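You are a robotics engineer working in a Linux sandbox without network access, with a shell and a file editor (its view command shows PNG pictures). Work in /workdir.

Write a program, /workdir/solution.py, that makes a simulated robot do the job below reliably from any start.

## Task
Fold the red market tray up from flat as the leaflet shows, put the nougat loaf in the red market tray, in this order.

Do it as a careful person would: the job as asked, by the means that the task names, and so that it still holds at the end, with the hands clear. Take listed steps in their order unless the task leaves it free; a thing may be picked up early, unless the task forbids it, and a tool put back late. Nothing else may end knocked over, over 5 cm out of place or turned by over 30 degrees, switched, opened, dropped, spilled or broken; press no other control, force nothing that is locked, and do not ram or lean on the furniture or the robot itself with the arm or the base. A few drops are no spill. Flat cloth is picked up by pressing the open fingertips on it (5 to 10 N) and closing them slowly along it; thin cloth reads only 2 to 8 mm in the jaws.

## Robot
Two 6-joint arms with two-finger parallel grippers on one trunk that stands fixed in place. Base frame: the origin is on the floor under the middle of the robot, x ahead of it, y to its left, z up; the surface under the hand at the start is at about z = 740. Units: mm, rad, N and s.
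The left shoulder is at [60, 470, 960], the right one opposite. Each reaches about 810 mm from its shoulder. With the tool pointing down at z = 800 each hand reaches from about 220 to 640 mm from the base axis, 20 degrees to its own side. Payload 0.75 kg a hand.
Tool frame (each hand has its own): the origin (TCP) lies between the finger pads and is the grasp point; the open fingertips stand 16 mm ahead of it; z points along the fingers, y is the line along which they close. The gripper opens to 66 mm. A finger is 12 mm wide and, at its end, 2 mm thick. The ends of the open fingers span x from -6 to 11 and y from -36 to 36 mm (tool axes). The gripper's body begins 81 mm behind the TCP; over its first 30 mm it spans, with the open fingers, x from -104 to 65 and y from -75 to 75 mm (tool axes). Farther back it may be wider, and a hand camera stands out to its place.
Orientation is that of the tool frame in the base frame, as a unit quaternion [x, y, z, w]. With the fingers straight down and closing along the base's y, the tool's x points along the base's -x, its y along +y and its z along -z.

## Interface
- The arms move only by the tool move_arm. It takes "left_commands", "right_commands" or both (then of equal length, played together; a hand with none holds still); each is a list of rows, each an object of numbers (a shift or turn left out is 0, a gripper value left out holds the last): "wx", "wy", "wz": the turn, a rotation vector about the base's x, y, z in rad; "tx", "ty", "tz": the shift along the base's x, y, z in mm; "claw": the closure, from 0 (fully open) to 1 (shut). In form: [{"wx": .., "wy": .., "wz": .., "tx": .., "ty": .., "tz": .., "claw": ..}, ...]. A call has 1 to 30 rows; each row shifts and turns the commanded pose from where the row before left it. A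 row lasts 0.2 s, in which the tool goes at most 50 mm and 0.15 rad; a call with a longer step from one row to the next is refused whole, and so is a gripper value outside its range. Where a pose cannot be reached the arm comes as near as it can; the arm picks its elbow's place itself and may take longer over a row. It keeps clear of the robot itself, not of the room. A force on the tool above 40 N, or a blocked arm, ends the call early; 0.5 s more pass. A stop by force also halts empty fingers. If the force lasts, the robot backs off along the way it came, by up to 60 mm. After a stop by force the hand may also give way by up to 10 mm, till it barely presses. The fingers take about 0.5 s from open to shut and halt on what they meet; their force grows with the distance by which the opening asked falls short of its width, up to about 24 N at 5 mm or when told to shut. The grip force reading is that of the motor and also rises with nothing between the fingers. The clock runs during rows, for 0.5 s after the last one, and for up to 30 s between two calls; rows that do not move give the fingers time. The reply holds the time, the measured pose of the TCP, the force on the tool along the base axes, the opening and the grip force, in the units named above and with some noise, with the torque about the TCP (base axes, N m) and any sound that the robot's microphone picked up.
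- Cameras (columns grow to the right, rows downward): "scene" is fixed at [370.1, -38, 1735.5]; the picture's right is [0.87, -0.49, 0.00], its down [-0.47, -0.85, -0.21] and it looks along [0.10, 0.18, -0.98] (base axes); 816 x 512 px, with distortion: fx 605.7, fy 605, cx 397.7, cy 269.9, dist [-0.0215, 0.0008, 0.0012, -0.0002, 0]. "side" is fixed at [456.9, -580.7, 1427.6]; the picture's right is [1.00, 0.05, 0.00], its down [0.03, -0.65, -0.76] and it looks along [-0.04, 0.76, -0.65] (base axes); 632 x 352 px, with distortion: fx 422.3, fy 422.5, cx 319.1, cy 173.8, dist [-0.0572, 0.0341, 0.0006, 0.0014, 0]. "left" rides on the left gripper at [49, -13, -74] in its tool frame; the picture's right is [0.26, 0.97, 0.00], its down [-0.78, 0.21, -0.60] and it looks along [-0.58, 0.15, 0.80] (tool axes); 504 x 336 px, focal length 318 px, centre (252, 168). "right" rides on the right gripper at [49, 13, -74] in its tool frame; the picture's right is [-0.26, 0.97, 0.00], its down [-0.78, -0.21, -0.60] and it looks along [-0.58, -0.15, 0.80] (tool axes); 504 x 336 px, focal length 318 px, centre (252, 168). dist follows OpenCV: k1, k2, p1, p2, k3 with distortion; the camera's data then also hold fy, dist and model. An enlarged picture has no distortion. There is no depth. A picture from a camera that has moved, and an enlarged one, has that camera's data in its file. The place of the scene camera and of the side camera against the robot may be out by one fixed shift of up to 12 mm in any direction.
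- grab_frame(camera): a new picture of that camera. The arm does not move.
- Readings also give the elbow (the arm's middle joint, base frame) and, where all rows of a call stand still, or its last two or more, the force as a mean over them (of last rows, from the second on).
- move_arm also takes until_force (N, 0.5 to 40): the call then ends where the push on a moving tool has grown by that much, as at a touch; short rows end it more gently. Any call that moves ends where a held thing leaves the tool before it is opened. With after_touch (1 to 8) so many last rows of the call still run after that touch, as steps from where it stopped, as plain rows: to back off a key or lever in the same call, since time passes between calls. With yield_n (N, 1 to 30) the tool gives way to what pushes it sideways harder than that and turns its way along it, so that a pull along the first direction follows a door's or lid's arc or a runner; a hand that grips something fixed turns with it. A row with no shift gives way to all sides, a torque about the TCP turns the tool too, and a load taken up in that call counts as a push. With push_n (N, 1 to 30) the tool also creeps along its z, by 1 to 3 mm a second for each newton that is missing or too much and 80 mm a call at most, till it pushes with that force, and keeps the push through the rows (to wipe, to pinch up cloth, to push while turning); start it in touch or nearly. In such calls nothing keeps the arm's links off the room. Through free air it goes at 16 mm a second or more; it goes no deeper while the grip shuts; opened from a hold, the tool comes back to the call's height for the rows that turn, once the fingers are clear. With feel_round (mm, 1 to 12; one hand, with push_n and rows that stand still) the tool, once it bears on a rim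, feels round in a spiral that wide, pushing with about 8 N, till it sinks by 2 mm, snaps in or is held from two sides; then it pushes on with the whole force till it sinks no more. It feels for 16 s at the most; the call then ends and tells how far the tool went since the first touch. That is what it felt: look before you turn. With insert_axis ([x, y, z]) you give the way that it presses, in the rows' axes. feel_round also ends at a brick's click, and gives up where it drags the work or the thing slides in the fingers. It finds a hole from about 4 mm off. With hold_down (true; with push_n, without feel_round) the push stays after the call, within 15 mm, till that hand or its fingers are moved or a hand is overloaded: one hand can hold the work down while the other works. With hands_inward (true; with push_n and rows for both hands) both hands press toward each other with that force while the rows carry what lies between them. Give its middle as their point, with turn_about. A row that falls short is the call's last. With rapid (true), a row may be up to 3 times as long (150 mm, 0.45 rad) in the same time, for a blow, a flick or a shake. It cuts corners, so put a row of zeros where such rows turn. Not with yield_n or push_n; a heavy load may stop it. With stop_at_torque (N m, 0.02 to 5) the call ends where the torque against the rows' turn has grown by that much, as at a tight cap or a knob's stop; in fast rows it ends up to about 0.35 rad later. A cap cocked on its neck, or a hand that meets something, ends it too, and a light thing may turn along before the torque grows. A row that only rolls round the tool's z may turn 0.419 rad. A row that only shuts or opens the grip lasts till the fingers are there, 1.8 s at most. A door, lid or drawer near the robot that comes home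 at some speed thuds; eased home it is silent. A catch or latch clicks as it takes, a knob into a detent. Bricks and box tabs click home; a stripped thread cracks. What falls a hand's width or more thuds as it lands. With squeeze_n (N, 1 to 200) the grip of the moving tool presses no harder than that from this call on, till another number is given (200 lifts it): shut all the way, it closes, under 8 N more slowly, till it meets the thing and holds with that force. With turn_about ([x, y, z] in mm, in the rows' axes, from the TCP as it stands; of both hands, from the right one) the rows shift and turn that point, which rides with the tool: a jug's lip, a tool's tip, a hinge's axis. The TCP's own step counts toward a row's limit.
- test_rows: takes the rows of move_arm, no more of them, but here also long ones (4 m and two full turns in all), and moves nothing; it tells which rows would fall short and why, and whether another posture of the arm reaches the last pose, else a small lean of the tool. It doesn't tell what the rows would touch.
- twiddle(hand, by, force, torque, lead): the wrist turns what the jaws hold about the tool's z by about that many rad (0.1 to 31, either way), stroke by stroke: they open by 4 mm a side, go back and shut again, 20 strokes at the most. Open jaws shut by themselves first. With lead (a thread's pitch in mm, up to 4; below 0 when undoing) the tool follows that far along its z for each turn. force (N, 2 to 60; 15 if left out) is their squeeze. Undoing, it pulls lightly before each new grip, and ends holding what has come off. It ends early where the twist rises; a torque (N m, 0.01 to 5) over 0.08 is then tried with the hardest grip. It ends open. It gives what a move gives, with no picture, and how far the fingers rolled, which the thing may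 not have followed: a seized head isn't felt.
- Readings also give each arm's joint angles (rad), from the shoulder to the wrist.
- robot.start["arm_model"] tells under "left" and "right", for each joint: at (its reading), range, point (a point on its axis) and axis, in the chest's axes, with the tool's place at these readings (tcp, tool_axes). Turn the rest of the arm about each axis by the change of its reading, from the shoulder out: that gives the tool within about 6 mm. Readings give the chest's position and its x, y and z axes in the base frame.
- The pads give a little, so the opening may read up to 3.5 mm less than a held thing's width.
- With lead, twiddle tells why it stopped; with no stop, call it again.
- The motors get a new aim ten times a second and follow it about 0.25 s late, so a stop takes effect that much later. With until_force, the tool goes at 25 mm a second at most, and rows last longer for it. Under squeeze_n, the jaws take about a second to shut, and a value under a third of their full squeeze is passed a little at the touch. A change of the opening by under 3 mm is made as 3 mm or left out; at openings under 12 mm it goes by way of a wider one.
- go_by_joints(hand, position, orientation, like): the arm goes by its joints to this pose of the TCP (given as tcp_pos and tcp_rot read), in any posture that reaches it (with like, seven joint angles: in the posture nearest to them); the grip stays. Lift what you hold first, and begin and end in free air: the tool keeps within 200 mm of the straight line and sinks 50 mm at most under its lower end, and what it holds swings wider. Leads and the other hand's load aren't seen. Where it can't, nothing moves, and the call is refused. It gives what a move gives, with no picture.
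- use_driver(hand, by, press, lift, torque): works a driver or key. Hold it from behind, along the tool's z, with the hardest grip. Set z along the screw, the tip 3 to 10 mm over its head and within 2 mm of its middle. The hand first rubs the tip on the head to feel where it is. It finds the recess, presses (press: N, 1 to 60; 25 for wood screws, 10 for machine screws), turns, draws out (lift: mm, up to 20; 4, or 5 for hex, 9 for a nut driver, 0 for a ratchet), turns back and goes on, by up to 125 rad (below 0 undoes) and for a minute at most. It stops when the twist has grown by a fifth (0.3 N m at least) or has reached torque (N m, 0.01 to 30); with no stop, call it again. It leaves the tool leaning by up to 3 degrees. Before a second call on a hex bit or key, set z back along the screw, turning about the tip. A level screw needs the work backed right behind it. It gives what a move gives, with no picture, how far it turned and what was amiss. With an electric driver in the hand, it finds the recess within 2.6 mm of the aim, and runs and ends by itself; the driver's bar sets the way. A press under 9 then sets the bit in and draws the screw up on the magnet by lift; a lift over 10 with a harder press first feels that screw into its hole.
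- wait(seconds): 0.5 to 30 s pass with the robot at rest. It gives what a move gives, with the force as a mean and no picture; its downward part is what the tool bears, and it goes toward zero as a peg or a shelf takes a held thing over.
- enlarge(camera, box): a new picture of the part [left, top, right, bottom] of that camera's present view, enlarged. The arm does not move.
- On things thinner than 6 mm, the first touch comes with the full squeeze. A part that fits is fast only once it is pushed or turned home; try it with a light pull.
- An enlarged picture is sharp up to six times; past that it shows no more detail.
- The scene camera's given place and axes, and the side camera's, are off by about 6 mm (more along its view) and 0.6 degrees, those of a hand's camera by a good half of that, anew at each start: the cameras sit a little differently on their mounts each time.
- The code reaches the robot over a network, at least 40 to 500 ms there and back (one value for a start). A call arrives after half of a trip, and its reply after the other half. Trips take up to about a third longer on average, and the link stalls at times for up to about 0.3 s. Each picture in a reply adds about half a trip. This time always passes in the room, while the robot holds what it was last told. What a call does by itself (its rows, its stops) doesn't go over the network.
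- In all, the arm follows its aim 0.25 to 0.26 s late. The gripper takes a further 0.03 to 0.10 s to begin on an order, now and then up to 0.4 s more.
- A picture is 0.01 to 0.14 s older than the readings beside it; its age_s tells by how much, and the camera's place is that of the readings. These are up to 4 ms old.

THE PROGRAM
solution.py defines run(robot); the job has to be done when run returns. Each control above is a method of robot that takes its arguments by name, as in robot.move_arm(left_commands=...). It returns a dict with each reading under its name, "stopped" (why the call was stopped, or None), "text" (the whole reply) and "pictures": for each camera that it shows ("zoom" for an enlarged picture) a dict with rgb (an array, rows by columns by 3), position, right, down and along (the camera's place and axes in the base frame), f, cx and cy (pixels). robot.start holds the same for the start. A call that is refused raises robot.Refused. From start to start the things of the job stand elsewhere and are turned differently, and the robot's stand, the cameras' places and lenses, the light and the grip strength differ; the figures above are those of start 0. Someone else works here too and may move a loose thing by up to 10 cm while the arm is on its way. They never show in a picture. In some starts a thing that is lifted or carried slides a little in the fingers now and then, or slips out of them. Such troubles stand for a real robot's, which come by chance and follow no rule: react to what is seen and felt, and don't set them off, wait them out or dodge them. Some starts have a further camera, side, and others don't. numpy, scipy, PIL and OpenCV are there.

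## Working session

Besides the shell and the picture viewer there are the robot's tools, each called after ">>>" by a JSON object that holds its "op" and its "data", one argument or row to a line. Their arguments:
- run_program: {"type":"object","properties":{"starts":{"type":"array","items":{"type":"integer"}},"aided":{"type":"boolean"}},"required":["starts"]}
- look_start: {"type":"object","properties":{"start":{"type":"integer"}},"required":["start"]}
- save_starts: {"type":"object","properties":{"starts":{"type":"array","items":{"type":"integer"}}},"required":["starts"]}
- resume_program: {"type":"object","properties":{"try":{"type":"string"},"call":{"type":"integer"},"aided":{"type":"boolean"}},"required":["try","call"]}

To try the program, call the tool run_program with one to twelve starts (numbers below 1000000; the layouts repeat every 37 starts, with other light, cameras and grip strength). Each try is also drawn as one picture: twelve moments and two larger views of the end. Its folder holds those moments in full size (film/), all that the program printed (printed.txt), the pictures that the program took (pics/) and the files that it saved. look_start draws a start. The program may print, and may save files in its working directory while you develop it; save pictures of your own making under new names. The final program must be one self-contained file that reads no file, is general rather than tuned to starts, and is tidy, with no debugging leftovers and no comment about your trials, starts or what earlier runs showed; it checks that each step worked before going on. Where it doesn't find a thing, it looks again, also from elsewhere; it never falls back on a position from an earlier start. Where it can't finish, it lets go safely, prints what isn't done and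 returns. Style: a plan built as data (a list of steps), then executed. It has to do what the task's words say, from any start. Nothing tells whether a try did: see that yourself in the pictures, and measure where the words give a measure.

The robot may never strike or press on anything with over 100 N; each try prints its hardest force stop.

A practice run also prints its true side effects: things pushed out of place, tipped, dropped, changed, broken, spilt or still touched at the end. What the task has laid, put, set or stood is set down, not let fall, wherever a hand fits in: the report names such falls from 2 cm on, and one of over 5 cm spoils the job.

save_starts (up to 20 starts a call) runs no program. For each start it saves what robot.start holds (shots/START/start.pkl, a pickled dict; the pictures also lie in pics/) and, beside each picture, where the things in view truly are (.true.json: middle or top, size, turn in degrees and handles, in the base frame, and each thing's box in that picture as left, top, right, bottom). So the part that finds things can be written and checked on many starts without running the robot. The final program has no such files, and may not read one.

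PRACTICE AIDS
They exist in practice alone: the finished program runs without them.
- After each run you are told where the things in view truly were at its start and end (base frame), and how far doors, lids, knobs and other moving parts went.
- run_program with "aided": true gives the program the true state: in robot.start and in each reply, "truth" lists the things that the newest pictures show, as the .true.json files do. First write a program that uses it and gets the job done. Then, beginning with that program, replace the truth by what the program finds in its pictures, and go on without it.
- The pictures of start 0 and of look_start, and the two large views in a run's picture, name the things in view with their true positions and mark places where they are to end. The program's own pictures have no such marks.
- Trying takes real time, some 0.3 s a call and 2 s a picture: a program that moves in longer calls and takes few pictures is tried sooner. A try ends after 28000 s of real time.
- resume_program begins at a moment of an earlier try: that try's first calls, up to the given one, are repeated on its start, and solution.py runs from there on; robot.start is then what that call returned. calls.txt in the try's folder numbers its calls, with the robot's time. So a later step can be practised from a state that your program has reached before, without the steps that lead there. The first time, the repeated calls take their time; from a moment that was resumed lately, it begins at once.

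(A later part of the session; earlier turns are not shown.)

```bash
cd /workdir && dev/C 067
```

```text
runs/067_start0/
   FINE w+=90.7 w-=86.8 o+=89.4 t+=87.5 i+=91.6 o-=89.4 t-=90.4 i-=90.0
 * run right option 2 strain 0.49
   397 travel<approach  r e[1,0,-1] r[0,0,0] F[-4,6,2] w25.9 | @396,-52/90 w+=91 e++=89 e-+=90 w-=87 e+-=89 e--=89 o+=89 t+=88 i+=92 o-=89 t-=90 i-=90 loaf510,-241,757/-9
   398 approach<<module>  r e[0,1,0] r[0,0,0] F[0,-1,2] w25.9 | 
   399 approach<<module>  r e[-2,0,0] r[0,0,0] F[-4,6,2] w25.9 | 
   400 shut<<module>  r e[-1,-3,0] r[0,0,0] F[-1,0,1] w1.0 | @399,-50/90
   401 <module><_run_code  r e[-2,-1,0] r[0,0,-1] F[6,-6,-2] w1.0 | @397,-52/89 w-=92
   FINE w+=90.7 w-=91.6 o+=89.4 t+=87.6 i+=91.5 o-=89.5 t-=90.4 i-=90.0
   402 release<<module>  r e[-3,-2,-2] r[0,0,0] F[5,-6,-3] w19.9 | 
   FINE w+=90.7 w-=91.6 o+=89.4 t+=87.6 i+=91.5 o-=89.5 t-=90.4 i-=90.0
LOOK 406 @396,-52/89 w+=90 e++=90 e-+=89 w-=93 e+-=88 e--=89 o+=89 t+=87 i+=92 o-=87 t-=89 i-=90
   off [-1.1 -0.7  0.3] 
 * run left option 0 strain 0.85
   409 approach<<module>  l e[0,0,-1] r[0,0,0] F[8,6,0] w30.0 | 
   410 approach<<module>  l e[0,0,2] r[0,0,0] F[-1,-1,2] w30.0 | 
   TEXT 411 heard: click, click
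   411 <module><_run_code  l e[-1,1,0] r[0,0,0] F[0,0,9] w30.0 | t+=90 i+=90
   FINE w+=90.7 w-=91.0 o+=89.4 t+=89.6 i+=90.0 o-=89.5 t-=90.4 i-=90.0
   412 <module><_run_code  l e[-1,1,0] r[0,0,0] F[4,3,12] w30.0 | t+=92
   FINE w+=90.6 w-=90.8 o+=89.5 t+=91.8 i+=88.8 o-=89.5 t-=90.4 i-=90.0
   413 <module><_run_code  l e[0,0,-1] r[0,0,0] F[2,0,18] w30.0 | t+=96 i+=85
   FINE w+=90.6 w-=90.7 o+=89.5 t+=95.8 i+=84.8 o-=89.5 t-=90.4 i-=90.0
   414 let_up<<module>  l e[0,1,-3] r[0,0,0] F[-1,0,-4] w30.0 | 
   FINE w+=90.6 w-=90.7 o+=89.5 t+=96.0 i+=84.6 o-=89.5 t-=90.4 i-=90.0
 * run left option 1 strain 0.82
   416 approach<<module>  l e[-1,0,1] r[0,0,0] F[-1,-1,3] w24.0 | 
   417 approach<<module>  l e[0,0,1] r[0,0,0] F[0,0,2] w24.0 | 
   418 <module><_run_code  l e[0,0,1] r[0,0,0] F[-2,-2,1] w24.0 | 
   419 <module><_run_code  l e[0,1,0] r[0,0,0] F[-1,-1,6] w5.3 | 
   FINE w+=90.6 w-=90.6 o+=89.7 t+=95.8 i+=84.8 o-=89.5 t-=90.4 i-=90.0
   420 <module><_run_code  l e[0,0,0] r[0,0,0] F[-2,-1,0] w14.4 | 
   FINE w+=90.6 w-=90.6 o+=89.5 t+=95.7 i+=84.8 o-=89.5 t-=90.4 i-=89.9
   421 <module><_run_code  l e[1,1,0] r[0,0,0] F[0,0,1] w6.0 | 
   FINE w+=90.6 w-=90.6 o+=89.5 t+=95.7 i+=84.8 o-=89.5 t-=90.4 i-=89.9
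   422 <module><_run_code  l e[1,1,0] r[0,0,0] F[-1,1,0] w13.9 | 
   FINE w+=90.6 w-=90.6 o+=89.5 t+=95.7 i+=84.8 o-=89.5 t-=90.4 i-=89.9
   423 release<<module>  l e[0,1,-3] r[0,0,0] F[-1,0,-4] w19.9 | 
LOOK 426 @395,-52/89 w+=90 e++=90 e-+=89 w-=92 e+-=87 e--=89 o+=90 t+=87 i+=92 o-=87 t-=89 i-=90
   off [-1.2 -1.  -0.2] t+-8 i++7
```

```bash
cd /workdir && ls && wc -l src/*.py && cat src/a_core.py
```

```text
dev
pics
runs
shots
solution.py
src
start0
  360 src/a_core.py
  286 src/b_vision.py
  120 src/c_room.py
  185 src/d_plans.py
  476 src/e_job.py
   30 src/f_plan.py
 1457 total
"""Fold the red market tray up from flat and put the nougat loaf into it.

Lengths are in mm, forces in N and angles in degrees (joint angles in rad).
A pose is a 4 x 4 matrix.
"""
import math
from collections import namedtuple
from itertools import product

import cv2
import numpy as np
from scipy.ndimage import map_coordinates, maximum_filter
from scipy.optimize import least_squares
from scipy.spatial.transform import Rotation

TABLE = 740.0
HANDS = ("left", "right")


class Failed(Exception):
    """A step could not be done."""


class Missed(Exception):
    """A grip came to nothing; the step may be tried again."""


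# ---------------------------------------------------------------- poses

def vec(*values):
    return np.array(values, float)


def sin(degrees):
    return math.sin(math.radians(degrees))


def cos(degrees):
    return math.cos(math.radians(degrees))


def shift(x=0.0, y=0.0, z=0.0):
    pose = np.eye(4)
    pose[:3, 3] = x, y, z
    return pose


def turn(rotvec):
    pose = np.eye(4)
    pose[:3, :3] = cv2.Rodrigues(np.array(rotvec, float))[0]
    return pose


def rot_x(degrees):
    return turn([np.radians(degrees), 0, 0])


def rot_y(degrees):
    return turn([0, np.radians(degrees), 0])


def rot_z(degrees):
    return turn([0, 0, np.radians(degrees)])


def inverse(pose):
    return np.linalg.inv(pose)


def spun(radians, axis):
    """Rotation matrices about a coordinate axis, for an array of angles."""
    i, j = (axis + 1) % 3, (axis + 2) % 3
    matrices = np.zeros(np.shape(radians) + (3, 3))
    matrices[..., axis, axis] = 1
    matrices[..., i, i] = matrices[..., j, j] = np.cos(radians)
    matrices[..., j, i], matrices[..., i, j] = np.sin(radians), -np.sin(radians)
    return matrices


def on_table(places):
    """The poses of things that stand at these places (x, y, yaw)."""
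    places = np.asarray(places, float)
    poses = np.zeros(places.shape[:-1] + (4, 4)) + shift(0, 0, TABLE)
    poses[..., :3, :3], poses[..., :2, 3] = spun(np.radians(places[..., 2]), 2), places[..., :2]
    return poses


def grid(*axes):
    return np.stack(np.meshgrid(*axes, indexing="ij"), axis=-1)


def carry(pose, points):
    """Points moved by one pose, or the same list of points by each of many."""
    origin = pose[:3, 3] if pose.ndim == 2 else pose[..., None, :3, 3]
    return np.asarray(points, float) @ np.swapaxes(pose[..., :3, :3], -1, -2) + origin


def difference(to, start):
    """Shift and rotation vector, in base axes, that lead from one pose to another."""
    rotvec = Rotation.from_matrix(to[:3, :3] @ start[:3, :3].T).as_rotvec()
    return np.r_[to[:3, 3] - start[:3, 3], rotvec]


def displaced(pose, step):
    """The pose after a shift and a turn about its own origin, both in base axes."""
    moved = turn(step[3:]) @ pose
    moved[:3, 3] = pose[:3, 3] + step[:3]
    return moved


def wrap(degrees, period=360):
    return (degrees + period / 2) % period - period / 2


DOWN = np.diag([-1.0, 1.0, -1.0, 1.0])      # fingers straight down, closing along y
FLIPS = (DOWN, rot_z(180) @ DOWN)           # the two ways round that the jaws can stand
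TIP = vec(0, 0, 16)                         # between the fingertips, in the tool frame
WRIST = vec(0, 0, -200)                     # where the wrist's axes meet
OPEN = 66.0
# Corners of the gripper's body in the tool frame: its rail and the cameras on either side.
BODY = np.array([(x, side * y, z) for x, y in ((15, 75), (-15, 75), (65, 22), (-104, 25))
                 for side in (1, -1) for z in (-81, -115)], float)
FINGERS = vec((0, 38, 16), (0, -38, 16))    # the outer sides of the open fingertips
ALOFT = 95.0                                # the height over the table at which the hands travel
GIVE = vec(40, 40, 8, 0.12, 0.12, 0.12)     # the most that a command may lead the tool by


# ---------------------------------------------------------------- arms

# A waypoint: the pose of the working point of the tool, the force that it is to exert
# there (base axes) and the opening of the jaws.
Way = namedtuple("Way", "pose force opening", defaults=(None, None))


class Arm:
    """Kinematics of one arm, with the give and the friction of its joints."""

    JOINTS = [0, 1, 3, 4, 5, 6]
    UPPER_ARM, FOREARM, CROOK = 305.84, 300.0, 0.1958           # the upper arm is crooked by that many rad
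    STIFFNESS = vec(43, 265, 227, 10.4, 37, 10.4)               # N m / rad
    DEAD_BAND = vec(1.9, 12.4, 6.8, 3.8, 2.9, 3.2) / 1000       # rad

    def __init__(self, name, start):
        model = start["arm_model"][name]
        chest = np.round(start["chest position"])
        self.name = name
        self.side = 1 if name == "left" else -1
        self.home = np.array(model["at"])[self.JOINTS]
        self.limits = np.array(model["range"])[self.JOINTS]
        self.points = np.array(model["point"])[self.JOINTS] + chest
        self.axes = np.array(model["axis"], float)[self.JOINTS]
        self.axes /= np.linalg.norm(self.axes, axis=1)[:, None]
        self.home_tool = shift(*(model["tcp"] + chest)) @ turn(
            Rotation.from_matrix(np.transpose(model["tool_axes"])).as_rotvec())
        self.zero = np.zeros(6)         # what the joint readings are off by
        self.slack = np.zeros(6)        # the side of its dead band that each joint is on
        self.read(start)
        self.mount = inverse(self.reading) @ camera_pose(start["pictures"][name])
        self.command = shift(*self.reading[:3, 3] + vec(0, 0, 7)) @ DOWN
        self.aim = self.tool

    def read(self, reply):
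        rotvec = Rotation.from_quat(reply[self.name + "_tcp_rot"]).as_rotvec()
        self.reading = shift(*reply[self.name + "_tcp_pos"]) @ turn(rotvec)
        self.angles = self.solve(self.reading, np.array(reply[self.name + "_joint angles"])[self.JOINTS])
        self.force = np.array(reply[self.name + "_ft_force"])
        self.moment = np.array(reply[self.name + "_moment"])
        self.opening = reply[self.name + "_grip_width"]

    @property
    def tool(self):
        """Where the tool truly is."""
        return self.forward(self.angles + self.zero)[0]

    @property
    def tips(self):
        return self.tool @ shift(*TIP)

    def forward(self, angles):
        """The tool's pose, and a point on and the direction of each joint's axis."""
        pose, points, axes = np.eye(4), [], []
        for point, axis, angle in zip(self.points, self.axes, angles - self.home):
            points.append(carry(pose, point))
            axes.append(pose[:3, :3] @ axis)
            pose = pose @ shift(*point) @ turn(axis * angle) @ shift(*-point)
        return pose @ self.home_tool, np.array(points), np.array(axes)

    def solve(self, pose, angles):
        for _ in range(40):
            tool, points, axes = self.forward(angles)
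            error = difference(pose, tool)
            if np.abs(error[:3]).max() < 0.01 and np.abs(error[3:]).max() < 5e-5:
                break
            jacobian = np.c_[np.cross(axes, tool[:3, 3] - points), axes].T
            step = np.linalg.lstsq(jacobian, error, rcond=None)[0]
            angles = angles + step * min(1, 0.3 / np.abs(step).max())
        return angles

    def stretch(self, tools):
        """From the shoulder to the wrist, for one pose of the tool or many."""
        return tools[..., :3, :3] @ WRIST + tools[..., :3, 3] - self.points[1]

    def posture(self, tools):
        """The joint angles for poses of the tool, with the elbow up and the wrist bent forward."""
        x, y, z = np.moveaxis(self.stretch(tools), -1, 0)
        bearing, slope = np.arctan2(y, x), np.arctan2(np.hypot(x, y), z)
        reach = np.sqrt(x * x + y * y + z * z)
        upper, fore = (slope + sign * np.arccos(np.clip((a * a + reach ** 2 - b * b) / (2 * a * reach), -1, 1))
                       for sign, a, b in ((-1, self.UPPER_ARM, self.FOREARM), (1, self.FOREARM, self.UPPER_ARM)))
        hand = spun(-fore, 1) @ spun(-bearing, 2) @ tools[..., :3, :3]
        return np.stack([-self.side * bearing, upper - self.CROOK, fore - upper + self.CROOK,
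                         -self.side * np.arctan2(hand[..., 1, 2], hand[..., 0, 2]),
                         np.arccos(np.clip(hand[..., 2, 2], -1, 1)),
                         -self.side * np.arctan2(hand[..., 2, 1], -hand[..., 2, 0])], -1)

    def strain(self, poses, room):
        """How awkward it is to take the fingertips through a row of poses, or each of many rows: up to 1 will do."""
        tools = np.array(poses) @ shift(*-TIP)
        reach = np.linalg.norm(self.stretch(tools), axis=-1)
        roll, bend, spin = np.moveaxis(self.posture(tools)[..., 3:], -1, 0)
        body, fingers = carry(tools, BODY), carry(tools, FINGERS)
        return np.max([(reach - 480) / 85, (360 - reach) / 120, (1 - bend) / 0.65, (bend - 1.6) / 0.5,
                       np.abs(roll) - 1, (np.abs(np.unwrap(spin)) - 1.8) / 1.1,
                       (55 - room.clearance(body).min(axis=-1)) / 40, (40 - room.clearance(fingers).min(axis=-1)) / 40,
                       (TABLE + 40 - body[..., 2].min(axis=-1)) / 32], axis=(0, -1))

    def command_for(self, angles, force, point):
        """The pose to command so that the joints rest at these angles and exert the force."""
        tool, points, axes = self.forward(angles)
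        loads = [((points[2] + points[4]) / 2, vec(0, 0, 10.0), 3),
                 (points[4] + 0.45 * (tool[:3, 3] - points[4]), vec(0, 0, 1.57), 6)]
        if force is not None:
            loads.append((carry(tool, point), force, 6))
        torque = np.zeros(6)
        for place, load, n in loads:
            torque[:n] += np.sum(np.cross(place - points[:n], load) * axes[:n], axis=1) / 1000
        aim = angles - self.zero + self.DEAD_BAND * self.slack + torque / self.STIFFNESS
        return self.forward(aim)[0]

    def plan(self, ways, point, step):
        """Commanded poses and openings, row by row, that take the working point along the ways."""
        angles = self.solve(self.aim, self.angles + self.zero)
        here, rows = self.aim @ shift(*point), []
        for way in ways:
            whole = difference(way.pose, here)
            count = int(np.ceil(max(np.linalg.norm(whole[:3]) / step, np.linalg.norm(whole[3:]) / 0.11, 1)))
            for i in range(1, count + 1):
                self.aim = displaced(here, whole * i / count) @ shift(*-point)
                before, angles = angles, self.solve(self.aim, angles)
                self.slack = np.clip(self.slack + (angles - before) / 0.001, -1, 1)
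                if way.force is not None and way.force[2] < 0:
                    self.slack[1] = 1
                rows.append((self.command_for(angles, way.force, point), way.opening))
            here = way.pose
        return rows

    def row(self, command, opening):
        step = difference(command, self.command)
        step[:3] *= min(1, 49 / (np.linalg.norm(step[:3]) + 1e-9))
        step[3:] *= min(1, 0.149 / (np.linalg.norm(step[3:]) + 1e-9))
        self.command = displaced(self.command, step)
        row = dict(zip(("tx", "ty", "tz", "wx", "wy", "wz"), map(float, step)))
        if opening is not None:
            row["claw"] = float(np.clip(1 - opening / OPEN, 0, 1))
        return row


class Rig:
    """Both arms and the cameras."""

    def __init__(self, robot):
        self.robot = robot
        self.arms = {name: Arm(name, robot.start) for name in HANDS}
        self.left, self.right = self.arms.values()
        self.room = Room()
        self.scene_error = np.zeros(6)
        self.reply = robot.start

    def take(self, reply):
        self.reply = reply
        if "left_tcp_pos" in reply:
            for arm in self.arms.values():
                arm.read(reply)
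        return reply

    def move(self, paths, point=TIP, step=30, rest=0, free=False, **options):
        """Lead the arms along their ways. A free move touches nothing, so it shows what the command is off by."""
        rows = {}
        for arm, ways in paths.items():
            if free:
                arm.aim = arm.tool
            rows[arm] = arm.plan(ways, np.asarray(point, float), step)
        count = max(map(len, rows.values())) + rest + free
        for first in range(0, count, 30):
            commands = {arm.name + "_commands": [arm.row(*planned[min(i, len(planned) - 1)])
                                                 for i in range(first, min(count, first + 30))]
                        for arm, planned in rows.items()}
            if self.take(self.robot.move_arm(**commands, **options))["stopped"]:
                for arm in paths:
                    arm.command, arm.aim = arm.reading, arm.tool
                return False
        if free:
            for arm in paths:
                miss = difference(arm.tool, arm.aim)
                far = np.linalg.norm(miss[:3]) > 8 or np.linalg.norm(miss[3:]) > 0.04
                arm.command = displaced(arm.command, miss * (1 if far else 0.7))
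        return True

    def wait(self, seconds):
        self.take(self.robot.wait(seconds=seconds))

    def follow(self, arm, ways, within=3.0):
        """Lead the fingertips along ways that meet resistance, making up for the arm's give."""
        bias = np.zeros(6)
        for way in ways:
            for _ in range(3):
                if self.move({arm: [way._replace(pose=displaced(way.pose, bias))]}, step=15):
                    miss = difference(way.pose, arm.tips)
                    bias = np.clip(bias + 0.6 * miss, -GIVE, GIVE)
                    if np.linalg.norm(miss[:3]) < within:
                        break

    def travel(self, goals, opening=None, **options):
        """Take the fingertips to these poses joint by joint, high over everything on the table."""
        paths = {}
        for arm, goal in goals.items():
            start, end = arm.angles + arm.zero, arm.posture(goal @ shift(*-TIP))
            count = int(np.abs(end - start) @ vec(7, 7, 6, 5, 5, 5)) + 2
            between = [arm.forward(angles)[0] @ shift(*TIP) for angles in np.linspace(start, end, count)[1:-1]]
            poses = [self.aloft(pose) for pose in (arm.tips, *between, goal)] + [goal]
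            paths[arm] = [Way(poses[0])] + [Way(pose, opening=opening) for pose in poses[1:]]
        return self.move(paths, step=40, free=True, **options)

    def aloft(self, pose):
        """The pose of the fingertips, raised till the hand is clear of everything."""
        for rise in np.arange(0, 200, 10) + max(0, TABLE + ALOFT - pose[2, 3]):
            raised = shift(0, 0, rise) @ pose
            body = carry(raised, BODY - TIP)
            if self.room.clearance(body).min() > 25 and body[:, 2].min() > TABLE + ALOFT:
                break
        return raised

    def hand_view(self, arm):
        picture = self.take(self.robot.grab_frame(camera=arm.name))["pictures"][arm.name]
        return View(picture, arm.tool @ arm.mount)

    def scene_view(self, centre=None, radius=None):
        """The whole scene without distortion, or the part of it round a place."""
        camera = self.robot.start["pictures"]["scene"]
        height, width = camera["rgb"].shape[:2]
        box = [0, 0, width, height]
        if centre is not None:
            x, y, z = carry(inverse(camera_pose(camera)), centre)
            half = min(radius * camera["f"] / z, height / 2) * vec(width / height, 1)
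            middle = np.clip(vec(camera["cx"], camera["cy"]) + camera["f"] * vec(x, y) / z,
                             half, vec(width, height) - half)
            box = [int(v) for v in (*(middle - half), *(middle + half))]
        picture = self.take(self.robot.enlarge(camera="scene", box=box))["pictures"]["zoom"]
        return View(picture, displaced(camera_pose(picture), self.scene_error))
```

```bash
cd /workdir && cat src/b_vision.py
```

```text
# ---------------------------------------------------------------- pictures

def camera_pose(picture):
    axes = np.transpose([picture["right"], picture["down"], picture["along"]])
    return shift(*picture["position"]) @ turn(Rotation.from_matrix(axes).as_rotvec())


class View:
    """A picture without distortion, its camera, and what is card and what is table in it."""

    def __init__(self, picture, pose):
        self.pose = pose
        self.focal = picture["f"]
        self.centre = vec(picture["cx"], picture["cy"]) - 0.5
        self.rgb = picture["rgb"].astype(np.float32)
        red, green, blue = np.moveaxis(self.rgb, 2, 0)
        self.redness = red - (green + blue) / 2
        self.card = self.redness > 0.35 * red + 8
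        self.table = np.percentile(green[~self.card], 80)
        self.light = green / self.table

    def project(self, points, pose=None):
        local = carry(inverse(self.pose if pose is None else pose), points)
        return self.centre + self.focal * local[..., :2] / np.maximum(local[..., 2:], 1)

    def sample(self, image, pixels):
        return map_coordinates(image, [pixels[..., 1], pixels[..., 0]], order=1, cval=np.nan)


# ---------------------------------------------------------------- the tray

# The tray's frame lies on the table under the middle of the floor, x along the tray.
CARD = 2.0                          # thickness
HALF_LENGTH, HALF_WIDTH = 90.5, 52.0
HEIGHT = 47.0
EAR_CREASE, TOP_CREASE, INNER_CREASE, FLAP_END = 88.5, 137.5, 142.0, 188.1

Panel = namedtuple("Panel", "parent crease outward corners")


def blank_panels():
    """The panels of the flat blank. Ends are numbered by the sign of x, sides by that of y."""
    def mirrored(half):
        return [(x, y) for x, y in half] + [(x, -y) for x, y in reversed(half)]

    panels = {"floor": Panel(None, None, None, np.array(mirrored([(-90.5, 52), (90.5, 52)])))}
    for side in (1, -1):
        corners = np.array([(-88.7, 52), (88.7, 52), (88.7, 99.1), (-88.7, 99.1)]) * (1, side)
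        panels["wall", side] = Panel("floor", vec(0, side * HALF_WIDTH, 1), vec(0, side, 0), corners)
        for end in (1, -1):
            corners = np.array([(88.5, 54), (133.4, 54), (136.4, 57), (136.4, 81.5), (111, 96), (88.5, 97.5)])
            panels["ear", end, side] = Panel(("wall", side), vec(end * EAR_CREASE, 0, 1), vec(end, 0, 0),
                                             corners * (end, side))
    for end in (1, -1):
        parent = "floor"
        for name, half in (("outer", [(HALF_LENGTH, 53), (138.5, 53)]),
                           ("top", [(TOP_CREASE, 50), (INNER_CREASE, 49.8)]),
                           ("inner", [(INNER_CREASE, 49.8), (FLAP_END, 46.8)])):
            panels[name, end] = Panel(parent, vec(end * half[0][0], 0, 1), vec(end, 0, 0),
                                      np.array(mirrored(half)) * (end, 1))
            parent = name, end
    return panels


def rim_samples(corners, spacing=4.0):
    """Points along the edges of a panel, on its two faces, and the direction of the edge."""
    points, directions = [], []
    for a, b in zip(corners, np.roll(corners, -1, axis=0)):
        length = np.linalg.norm(b - a)
        for t in np.arange(3, length - 2, spacing) / length:
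            x, y = a + (b - a) * t
            if not (abs(x) > FLAP_END - 0.1 and 15 < abs(y) < 40):      # the tabs stand out here
                points.append([(x, y, 0.1), (x, y, CARD - 0.1)])
                directions.append((*(b - a) / length, 0))
    return np.array(points), np.array(directions)


PANELS = blank_panels()
CREASES = [name for name in PANELS if name != "floor"]
WALLS = [("wall", side) for side in (1, -1)]
RIMS = {name: rim_samples(panel.corners) for name, panel in PANELS.items()}


class Tray:
    """Where the tray is and how far each crease is folded: x, y, yaw and the crease angles."""

    def __init__(self, values):
        self.values = np.array(values, float)

    def __getitem__(self, crease):
        return self.values[3 + CREASES.index(crease)]

    def __setitem__(self, crease, angle):
        self.values[3 + CREASES.index(crease)] = angle

    @property
    def place(self):
        return self.values[:3]

    @property
    def pose(self):
        return on_table(self.place)

    def slope(self, end):
        """How far the inner wall of an end has come round from lying flat: 270 when it is home."""
        return self["outer", end] + self["top", end] + self["inner", end]

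    def moved(self, place):
        return Tray([*place, *self.values[3:]])

    def placed(self):
        """For each panel, the pose that takes its points from the flat blank to the base frame."""
        poses = {"floor": self.pose}
        for name, angle in zip(CREASES, self.values[3:]):
            parent, crease, outward, _ = PANELS[name]
            fold = turn(vec(outward[1], -outward[0], 0) * np.radians(angle))
            poses[name] = poses[parent] @ shift(*crease) @ fold @ shift(*-crease)
        return poses

    def folded(self, angles):
        """The tray with some of its creases at other angles."""
        return Tray([*self.values[:3], *(angles.get(name, self[name]) for name in CREASES)])

    def crease(self, name, along=0.0):
        """A frame on a crease, so far along the tray's x or y: its y points to the parent panel."""
        parent, point, outward, _ = PANELS[name]
        point = point + along * np.abs(outward[[1, 0, 2]])
        return self.placed()[parent] @ shift(*point) @ rot_z(np.degrees(np.arctan2(outward[0], -outward[1])))

    def rim(self):
        poses = self.placed()
        return (np.concatenate([carry(poses[name], RIMS[name][0]) for name in PANELS]),
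                np.concatenate([RIMS[name][1] @ poses[name][:3, :3].T for name in PANELS]))

    def silhouette(self, project, shape):
        mask = np.zeros(shape, np.uint8)
        for name, pose in self.placed().items():
            corners = [(x, y, z) for x, y in PANELS[name].corners for z in (0, CARD)]
            pixels = np.clip(project(carry(pose, corners)), -4000, 4000)
            cv2.fillConvexPoly(mask, cv2.convexHull(np.int32(pixels * 8)), 1, shift=3)
        return mask


def match_outline(view, pose, tray, reach):
    """Pair points on the tray's outline with the card's edge, looked for within reach pixels."""
    points, directions = tray.rim()
    pixels = view.project(points, pose)
    along = view.project(points[:, 0] + directions, pose) - pixels[:, 0]
    normals = along[:, ::-1] * (1, -1) / (np.linalg.norm(along, axis=1)[:, None] + 1e-9)
    mask = tray.silhouette(lambda p: view.project(p, pose), view.card.shape).astype(np.float32)
    middle, half = pixels.mean(axis=1), np.abs(np.sum((pixels[:, 1] - pixels[:, 0]) * normals, axis=1)) / 2
    ahead, behind = (view.sample(mask, middle + normals * sign * (half + 3)[:, None]) for sign in (1, -1))
    normals *= np.where(ahead < 0.1, 1, -1)[:, None]
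    index = np.flatnonzero((ahead < 0.1) & (behind > 0.9) | (behind < 0.1) & (ahead > 0.9))
    normals = normals[index]
    face = np.argmax(np.sum(pixels[index] * normals[:, None], axis=2), axis=1)
    pixels = pixels[index, face]

    steps = np.arange(-reach - 4, reach + 7)
    lines = pixels[:, None] + normals[:, None] * steps[:, None]
    redness, light = view.sample(view.redness, lines), view.sample(view.light, lines)
    card = view.sample(view.card.astype(np.float32), lines)
    i = np.arange(3, len(steps) - 6)
    level = (redness[:, i - 3] + redness[:, i + 4]) / 2
    edge = ((redness[:, i] >= level) & (redness[:, i + 1] < level) & (card[:, i - 3] > 0.9)
            & (redness[:, i + 4] < 0.35 * redness[:, i - 3]) & (light[:, i + 5] > 0.55))
    offsets = np.where(edge, steps[i] + (redness[:, i] - level) / (redness[:, i] - redness[:, i + 1] + 1e-6), 1e3)
    offsets = offsets[np.arange(len(index)), np.abs(offsets).argmin(axis=1)]
    found = np.abs(offsets) <= reach
    return index[found], face[found], normals[found], (pixels + normals * offsets[:, None])[found]


Fit = namedtuple("Fit", "tray cameras covariance count")


def fit_outline(views, tray, doubt, camera_doubt, reaches):
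    """Fit the tray's values, and a step of each camera, to the card's edges in the views.

    The doubts are the standard deviations of the first guess; 0 keeps a value as it is."""
    size = len(tray.values)
    doubt = np.r_[np.broadcast_to(doubt, size), np.tile(np.repeat(camera_doubt, 3), len(views))]
    free = np.flatnonzero(doubt)

    def unpack(x):
        change = np.zeros(len(doubt))
        change[free] = x * doubt[free]
        return Tray(tray.values + change[:size]), change[size:].reshape(-1, 6)

    def misses(x):
        model, steps = unpack(x)
        points = model.rim()[0]
        return np.concatenate([
            np.sum((view.project(points[index, face], displaced(view.pose, step)) - edges) * normals, axis=1)
            for view, step, (index, face, normals, edges) in zip(views, steps, pairs)])

    x = np.zeros(len(free))
    for reach in reaches:
        model, steps = unpack(x)
        pairs = [match_outline(view, displaced(view.pose, step), model, reach) for view, step in zip(views, steps)]
        scale, miss = max(0.5, reach / 6), misses(x)
        jacobian = np.transpose([(misses(x + 1e-3 * unit) - miss) / 1e-3 for unit in np.eye(len(x))])
        for _ in range(4):
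            weight = 0.25 / (scale ** 2 + miss ** 2)
            information = jacobian.T @ (jacobian * weight[:, None]) + np.eye(len(x))
            change = -np.linalg.solve(information, jacobian.T @ (weight * miss) + x)
            x, miss = x + change, miss + jacobian @ change
    covariance = np.zeros((len(doubt), len(doubt)))
    covariance[np.ix_(free, free)] = np.linalg.inv(information) * np.outer(doubt[free], doubt[free])
    return Fit(*unpack(x), covariance, int(np.sum(np.abs(miss) < 1)))


def search_tray(view, tray, yaws, cell=4.0):
    """The place and yaw at which the tray, folded as it is, covers the red in the view best."""
    xs, ys = np.arange(50, 850, cell), np.arange(-500, 650, cell)
    grid = np.stack([*np.meshgrid(xs, ys, indexing="ij"), np.full((len(xs), len(ys)), TABLE)], axis=2)
    evidence = np.where(view.card, 1, -1.0 * (view.light > 0.55)).astype(np.float32)
    evidence = np.nan_to_num(view.sample(evidence, view.project(grid)))
    eye, half = view.pose[:3, 3], int(210 / cell)

    def shadow(points):
        """Where points appear on the table, in cells from the corner of the template."""
        on_table = eye + (points - eye) * (TABLE - eye[2]) / (points[:, 2:] - eye[2])
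        return (on_table[:, :2] - tray.values[:2])[:, ::-1] / cell + half

    best = []
    for yaw in yaws:
        template = tray.moved([*tray.place[:2], yaw]).silhouette(shadow, (2 * half + 1,) * 2)
        score = cv2.filter2D(evidence, -1, template / np.float32(template.sum()), borderType=cv2.BORDER_CONSTANT)
        i, j = np.unravel_index(score.argmax(), score.shape)
        best.append((score[i, j], xs[i], ys[j], yaw))
    score, *place = max(best)
    return tray.moved(place), score


def read_tray(views, expected, creases):
    """The tray as the views show it. The last view is from above; these creases may be far from expected."""
    tray, _ = search_tray(views[-1], expected, expected.place[2] + np.arange(-40, 41, 4))
    doubt = np.r_[6, 6, 3, [15 if name in creases else 2 for name in CREASES]]
    return fit_outline(views, tray, doubt, (1, 0.002), (16, 12, 8, 5, 3, 3)).tray


# ---------------------------------------------------------------- calibration

Sight = namedtuple("Sight", "arm angles camera weight")


def sight_of(arm, view, blank):
    """The pose of a hand's camera against the flat blank, or None where too little of it shows."""
    fit = fit_outline([view], blank, 0, (15, 0.07), (60, 45, 30, 20, 12, 8, 5, 3, 3))
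    if fit.count < 50:
        return None
    floor = np.diag(vec(0.2, 0.2, 0.2, 0.001, 0.001, 0.001) ** 2)
    weight = np.linalg.cholesky(np.linalg.inv(fit.covariance[-6:, -6:] / 4 + floor)).T
    return Sight(arm, arm.angles, inverse(blank.pose) @ displaced(view.pose, fit.cameras[0]),
                 weight @ np.kron(np.eye(2), blank.pose[:3, :3]))


def calibrate(arms, mounts, groups):
    """Fit joint zeros, camera mounts and the blank's place to groups of (blank, sights of it)."""
    doubt = np.r_[np.tile(np.r_[np.radians(vec(1, 1, 1, 2, 2, 2)), 5, 5, 5, [0.007] * 3], len(arms)),
                  np.tile([15, 15, 2], len(groups))]

    def unpack(x):
        x = x * doubt
        hands = {arm: (x[12 * i:12 * i + 6], displaced(mounts[arm], x[12 * i + 6:12 * i + 12]))
                 for i, arm in enumerate(arms)}
        return hands, [blank.values[:3] + change for (blank, _), change in zip(groups, x[12 * len(arms):].reshape(-1, 3))]

    def misses(x):
        hands, places = unpack(x)
        found = [x]
        for (_, sights), place in zip(groups, places):
            to_blank = inverse(Tray(place).pose)
            for arm, angles, camera, weight in sights:
                zero, mount = hands[arm]
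                found.append(weight @ difference(to_blank @ arm.forward(angles + zero)[0] @ mount, camera))
        return np.concatenate(found)

    result = least_squares(misses, np.zeros(len(doubt)), loss="soft_l1", f_scale=2.5, max_nfev=15)
    hands, places = unpack(result.x)
    for arm in arms:
        arm.zero, arm.mount = hands[arm]
        arm.aim = arm.tool
    return places, np.sqrt(np.mean(result.fun[len(doubt):] ** 2))
```

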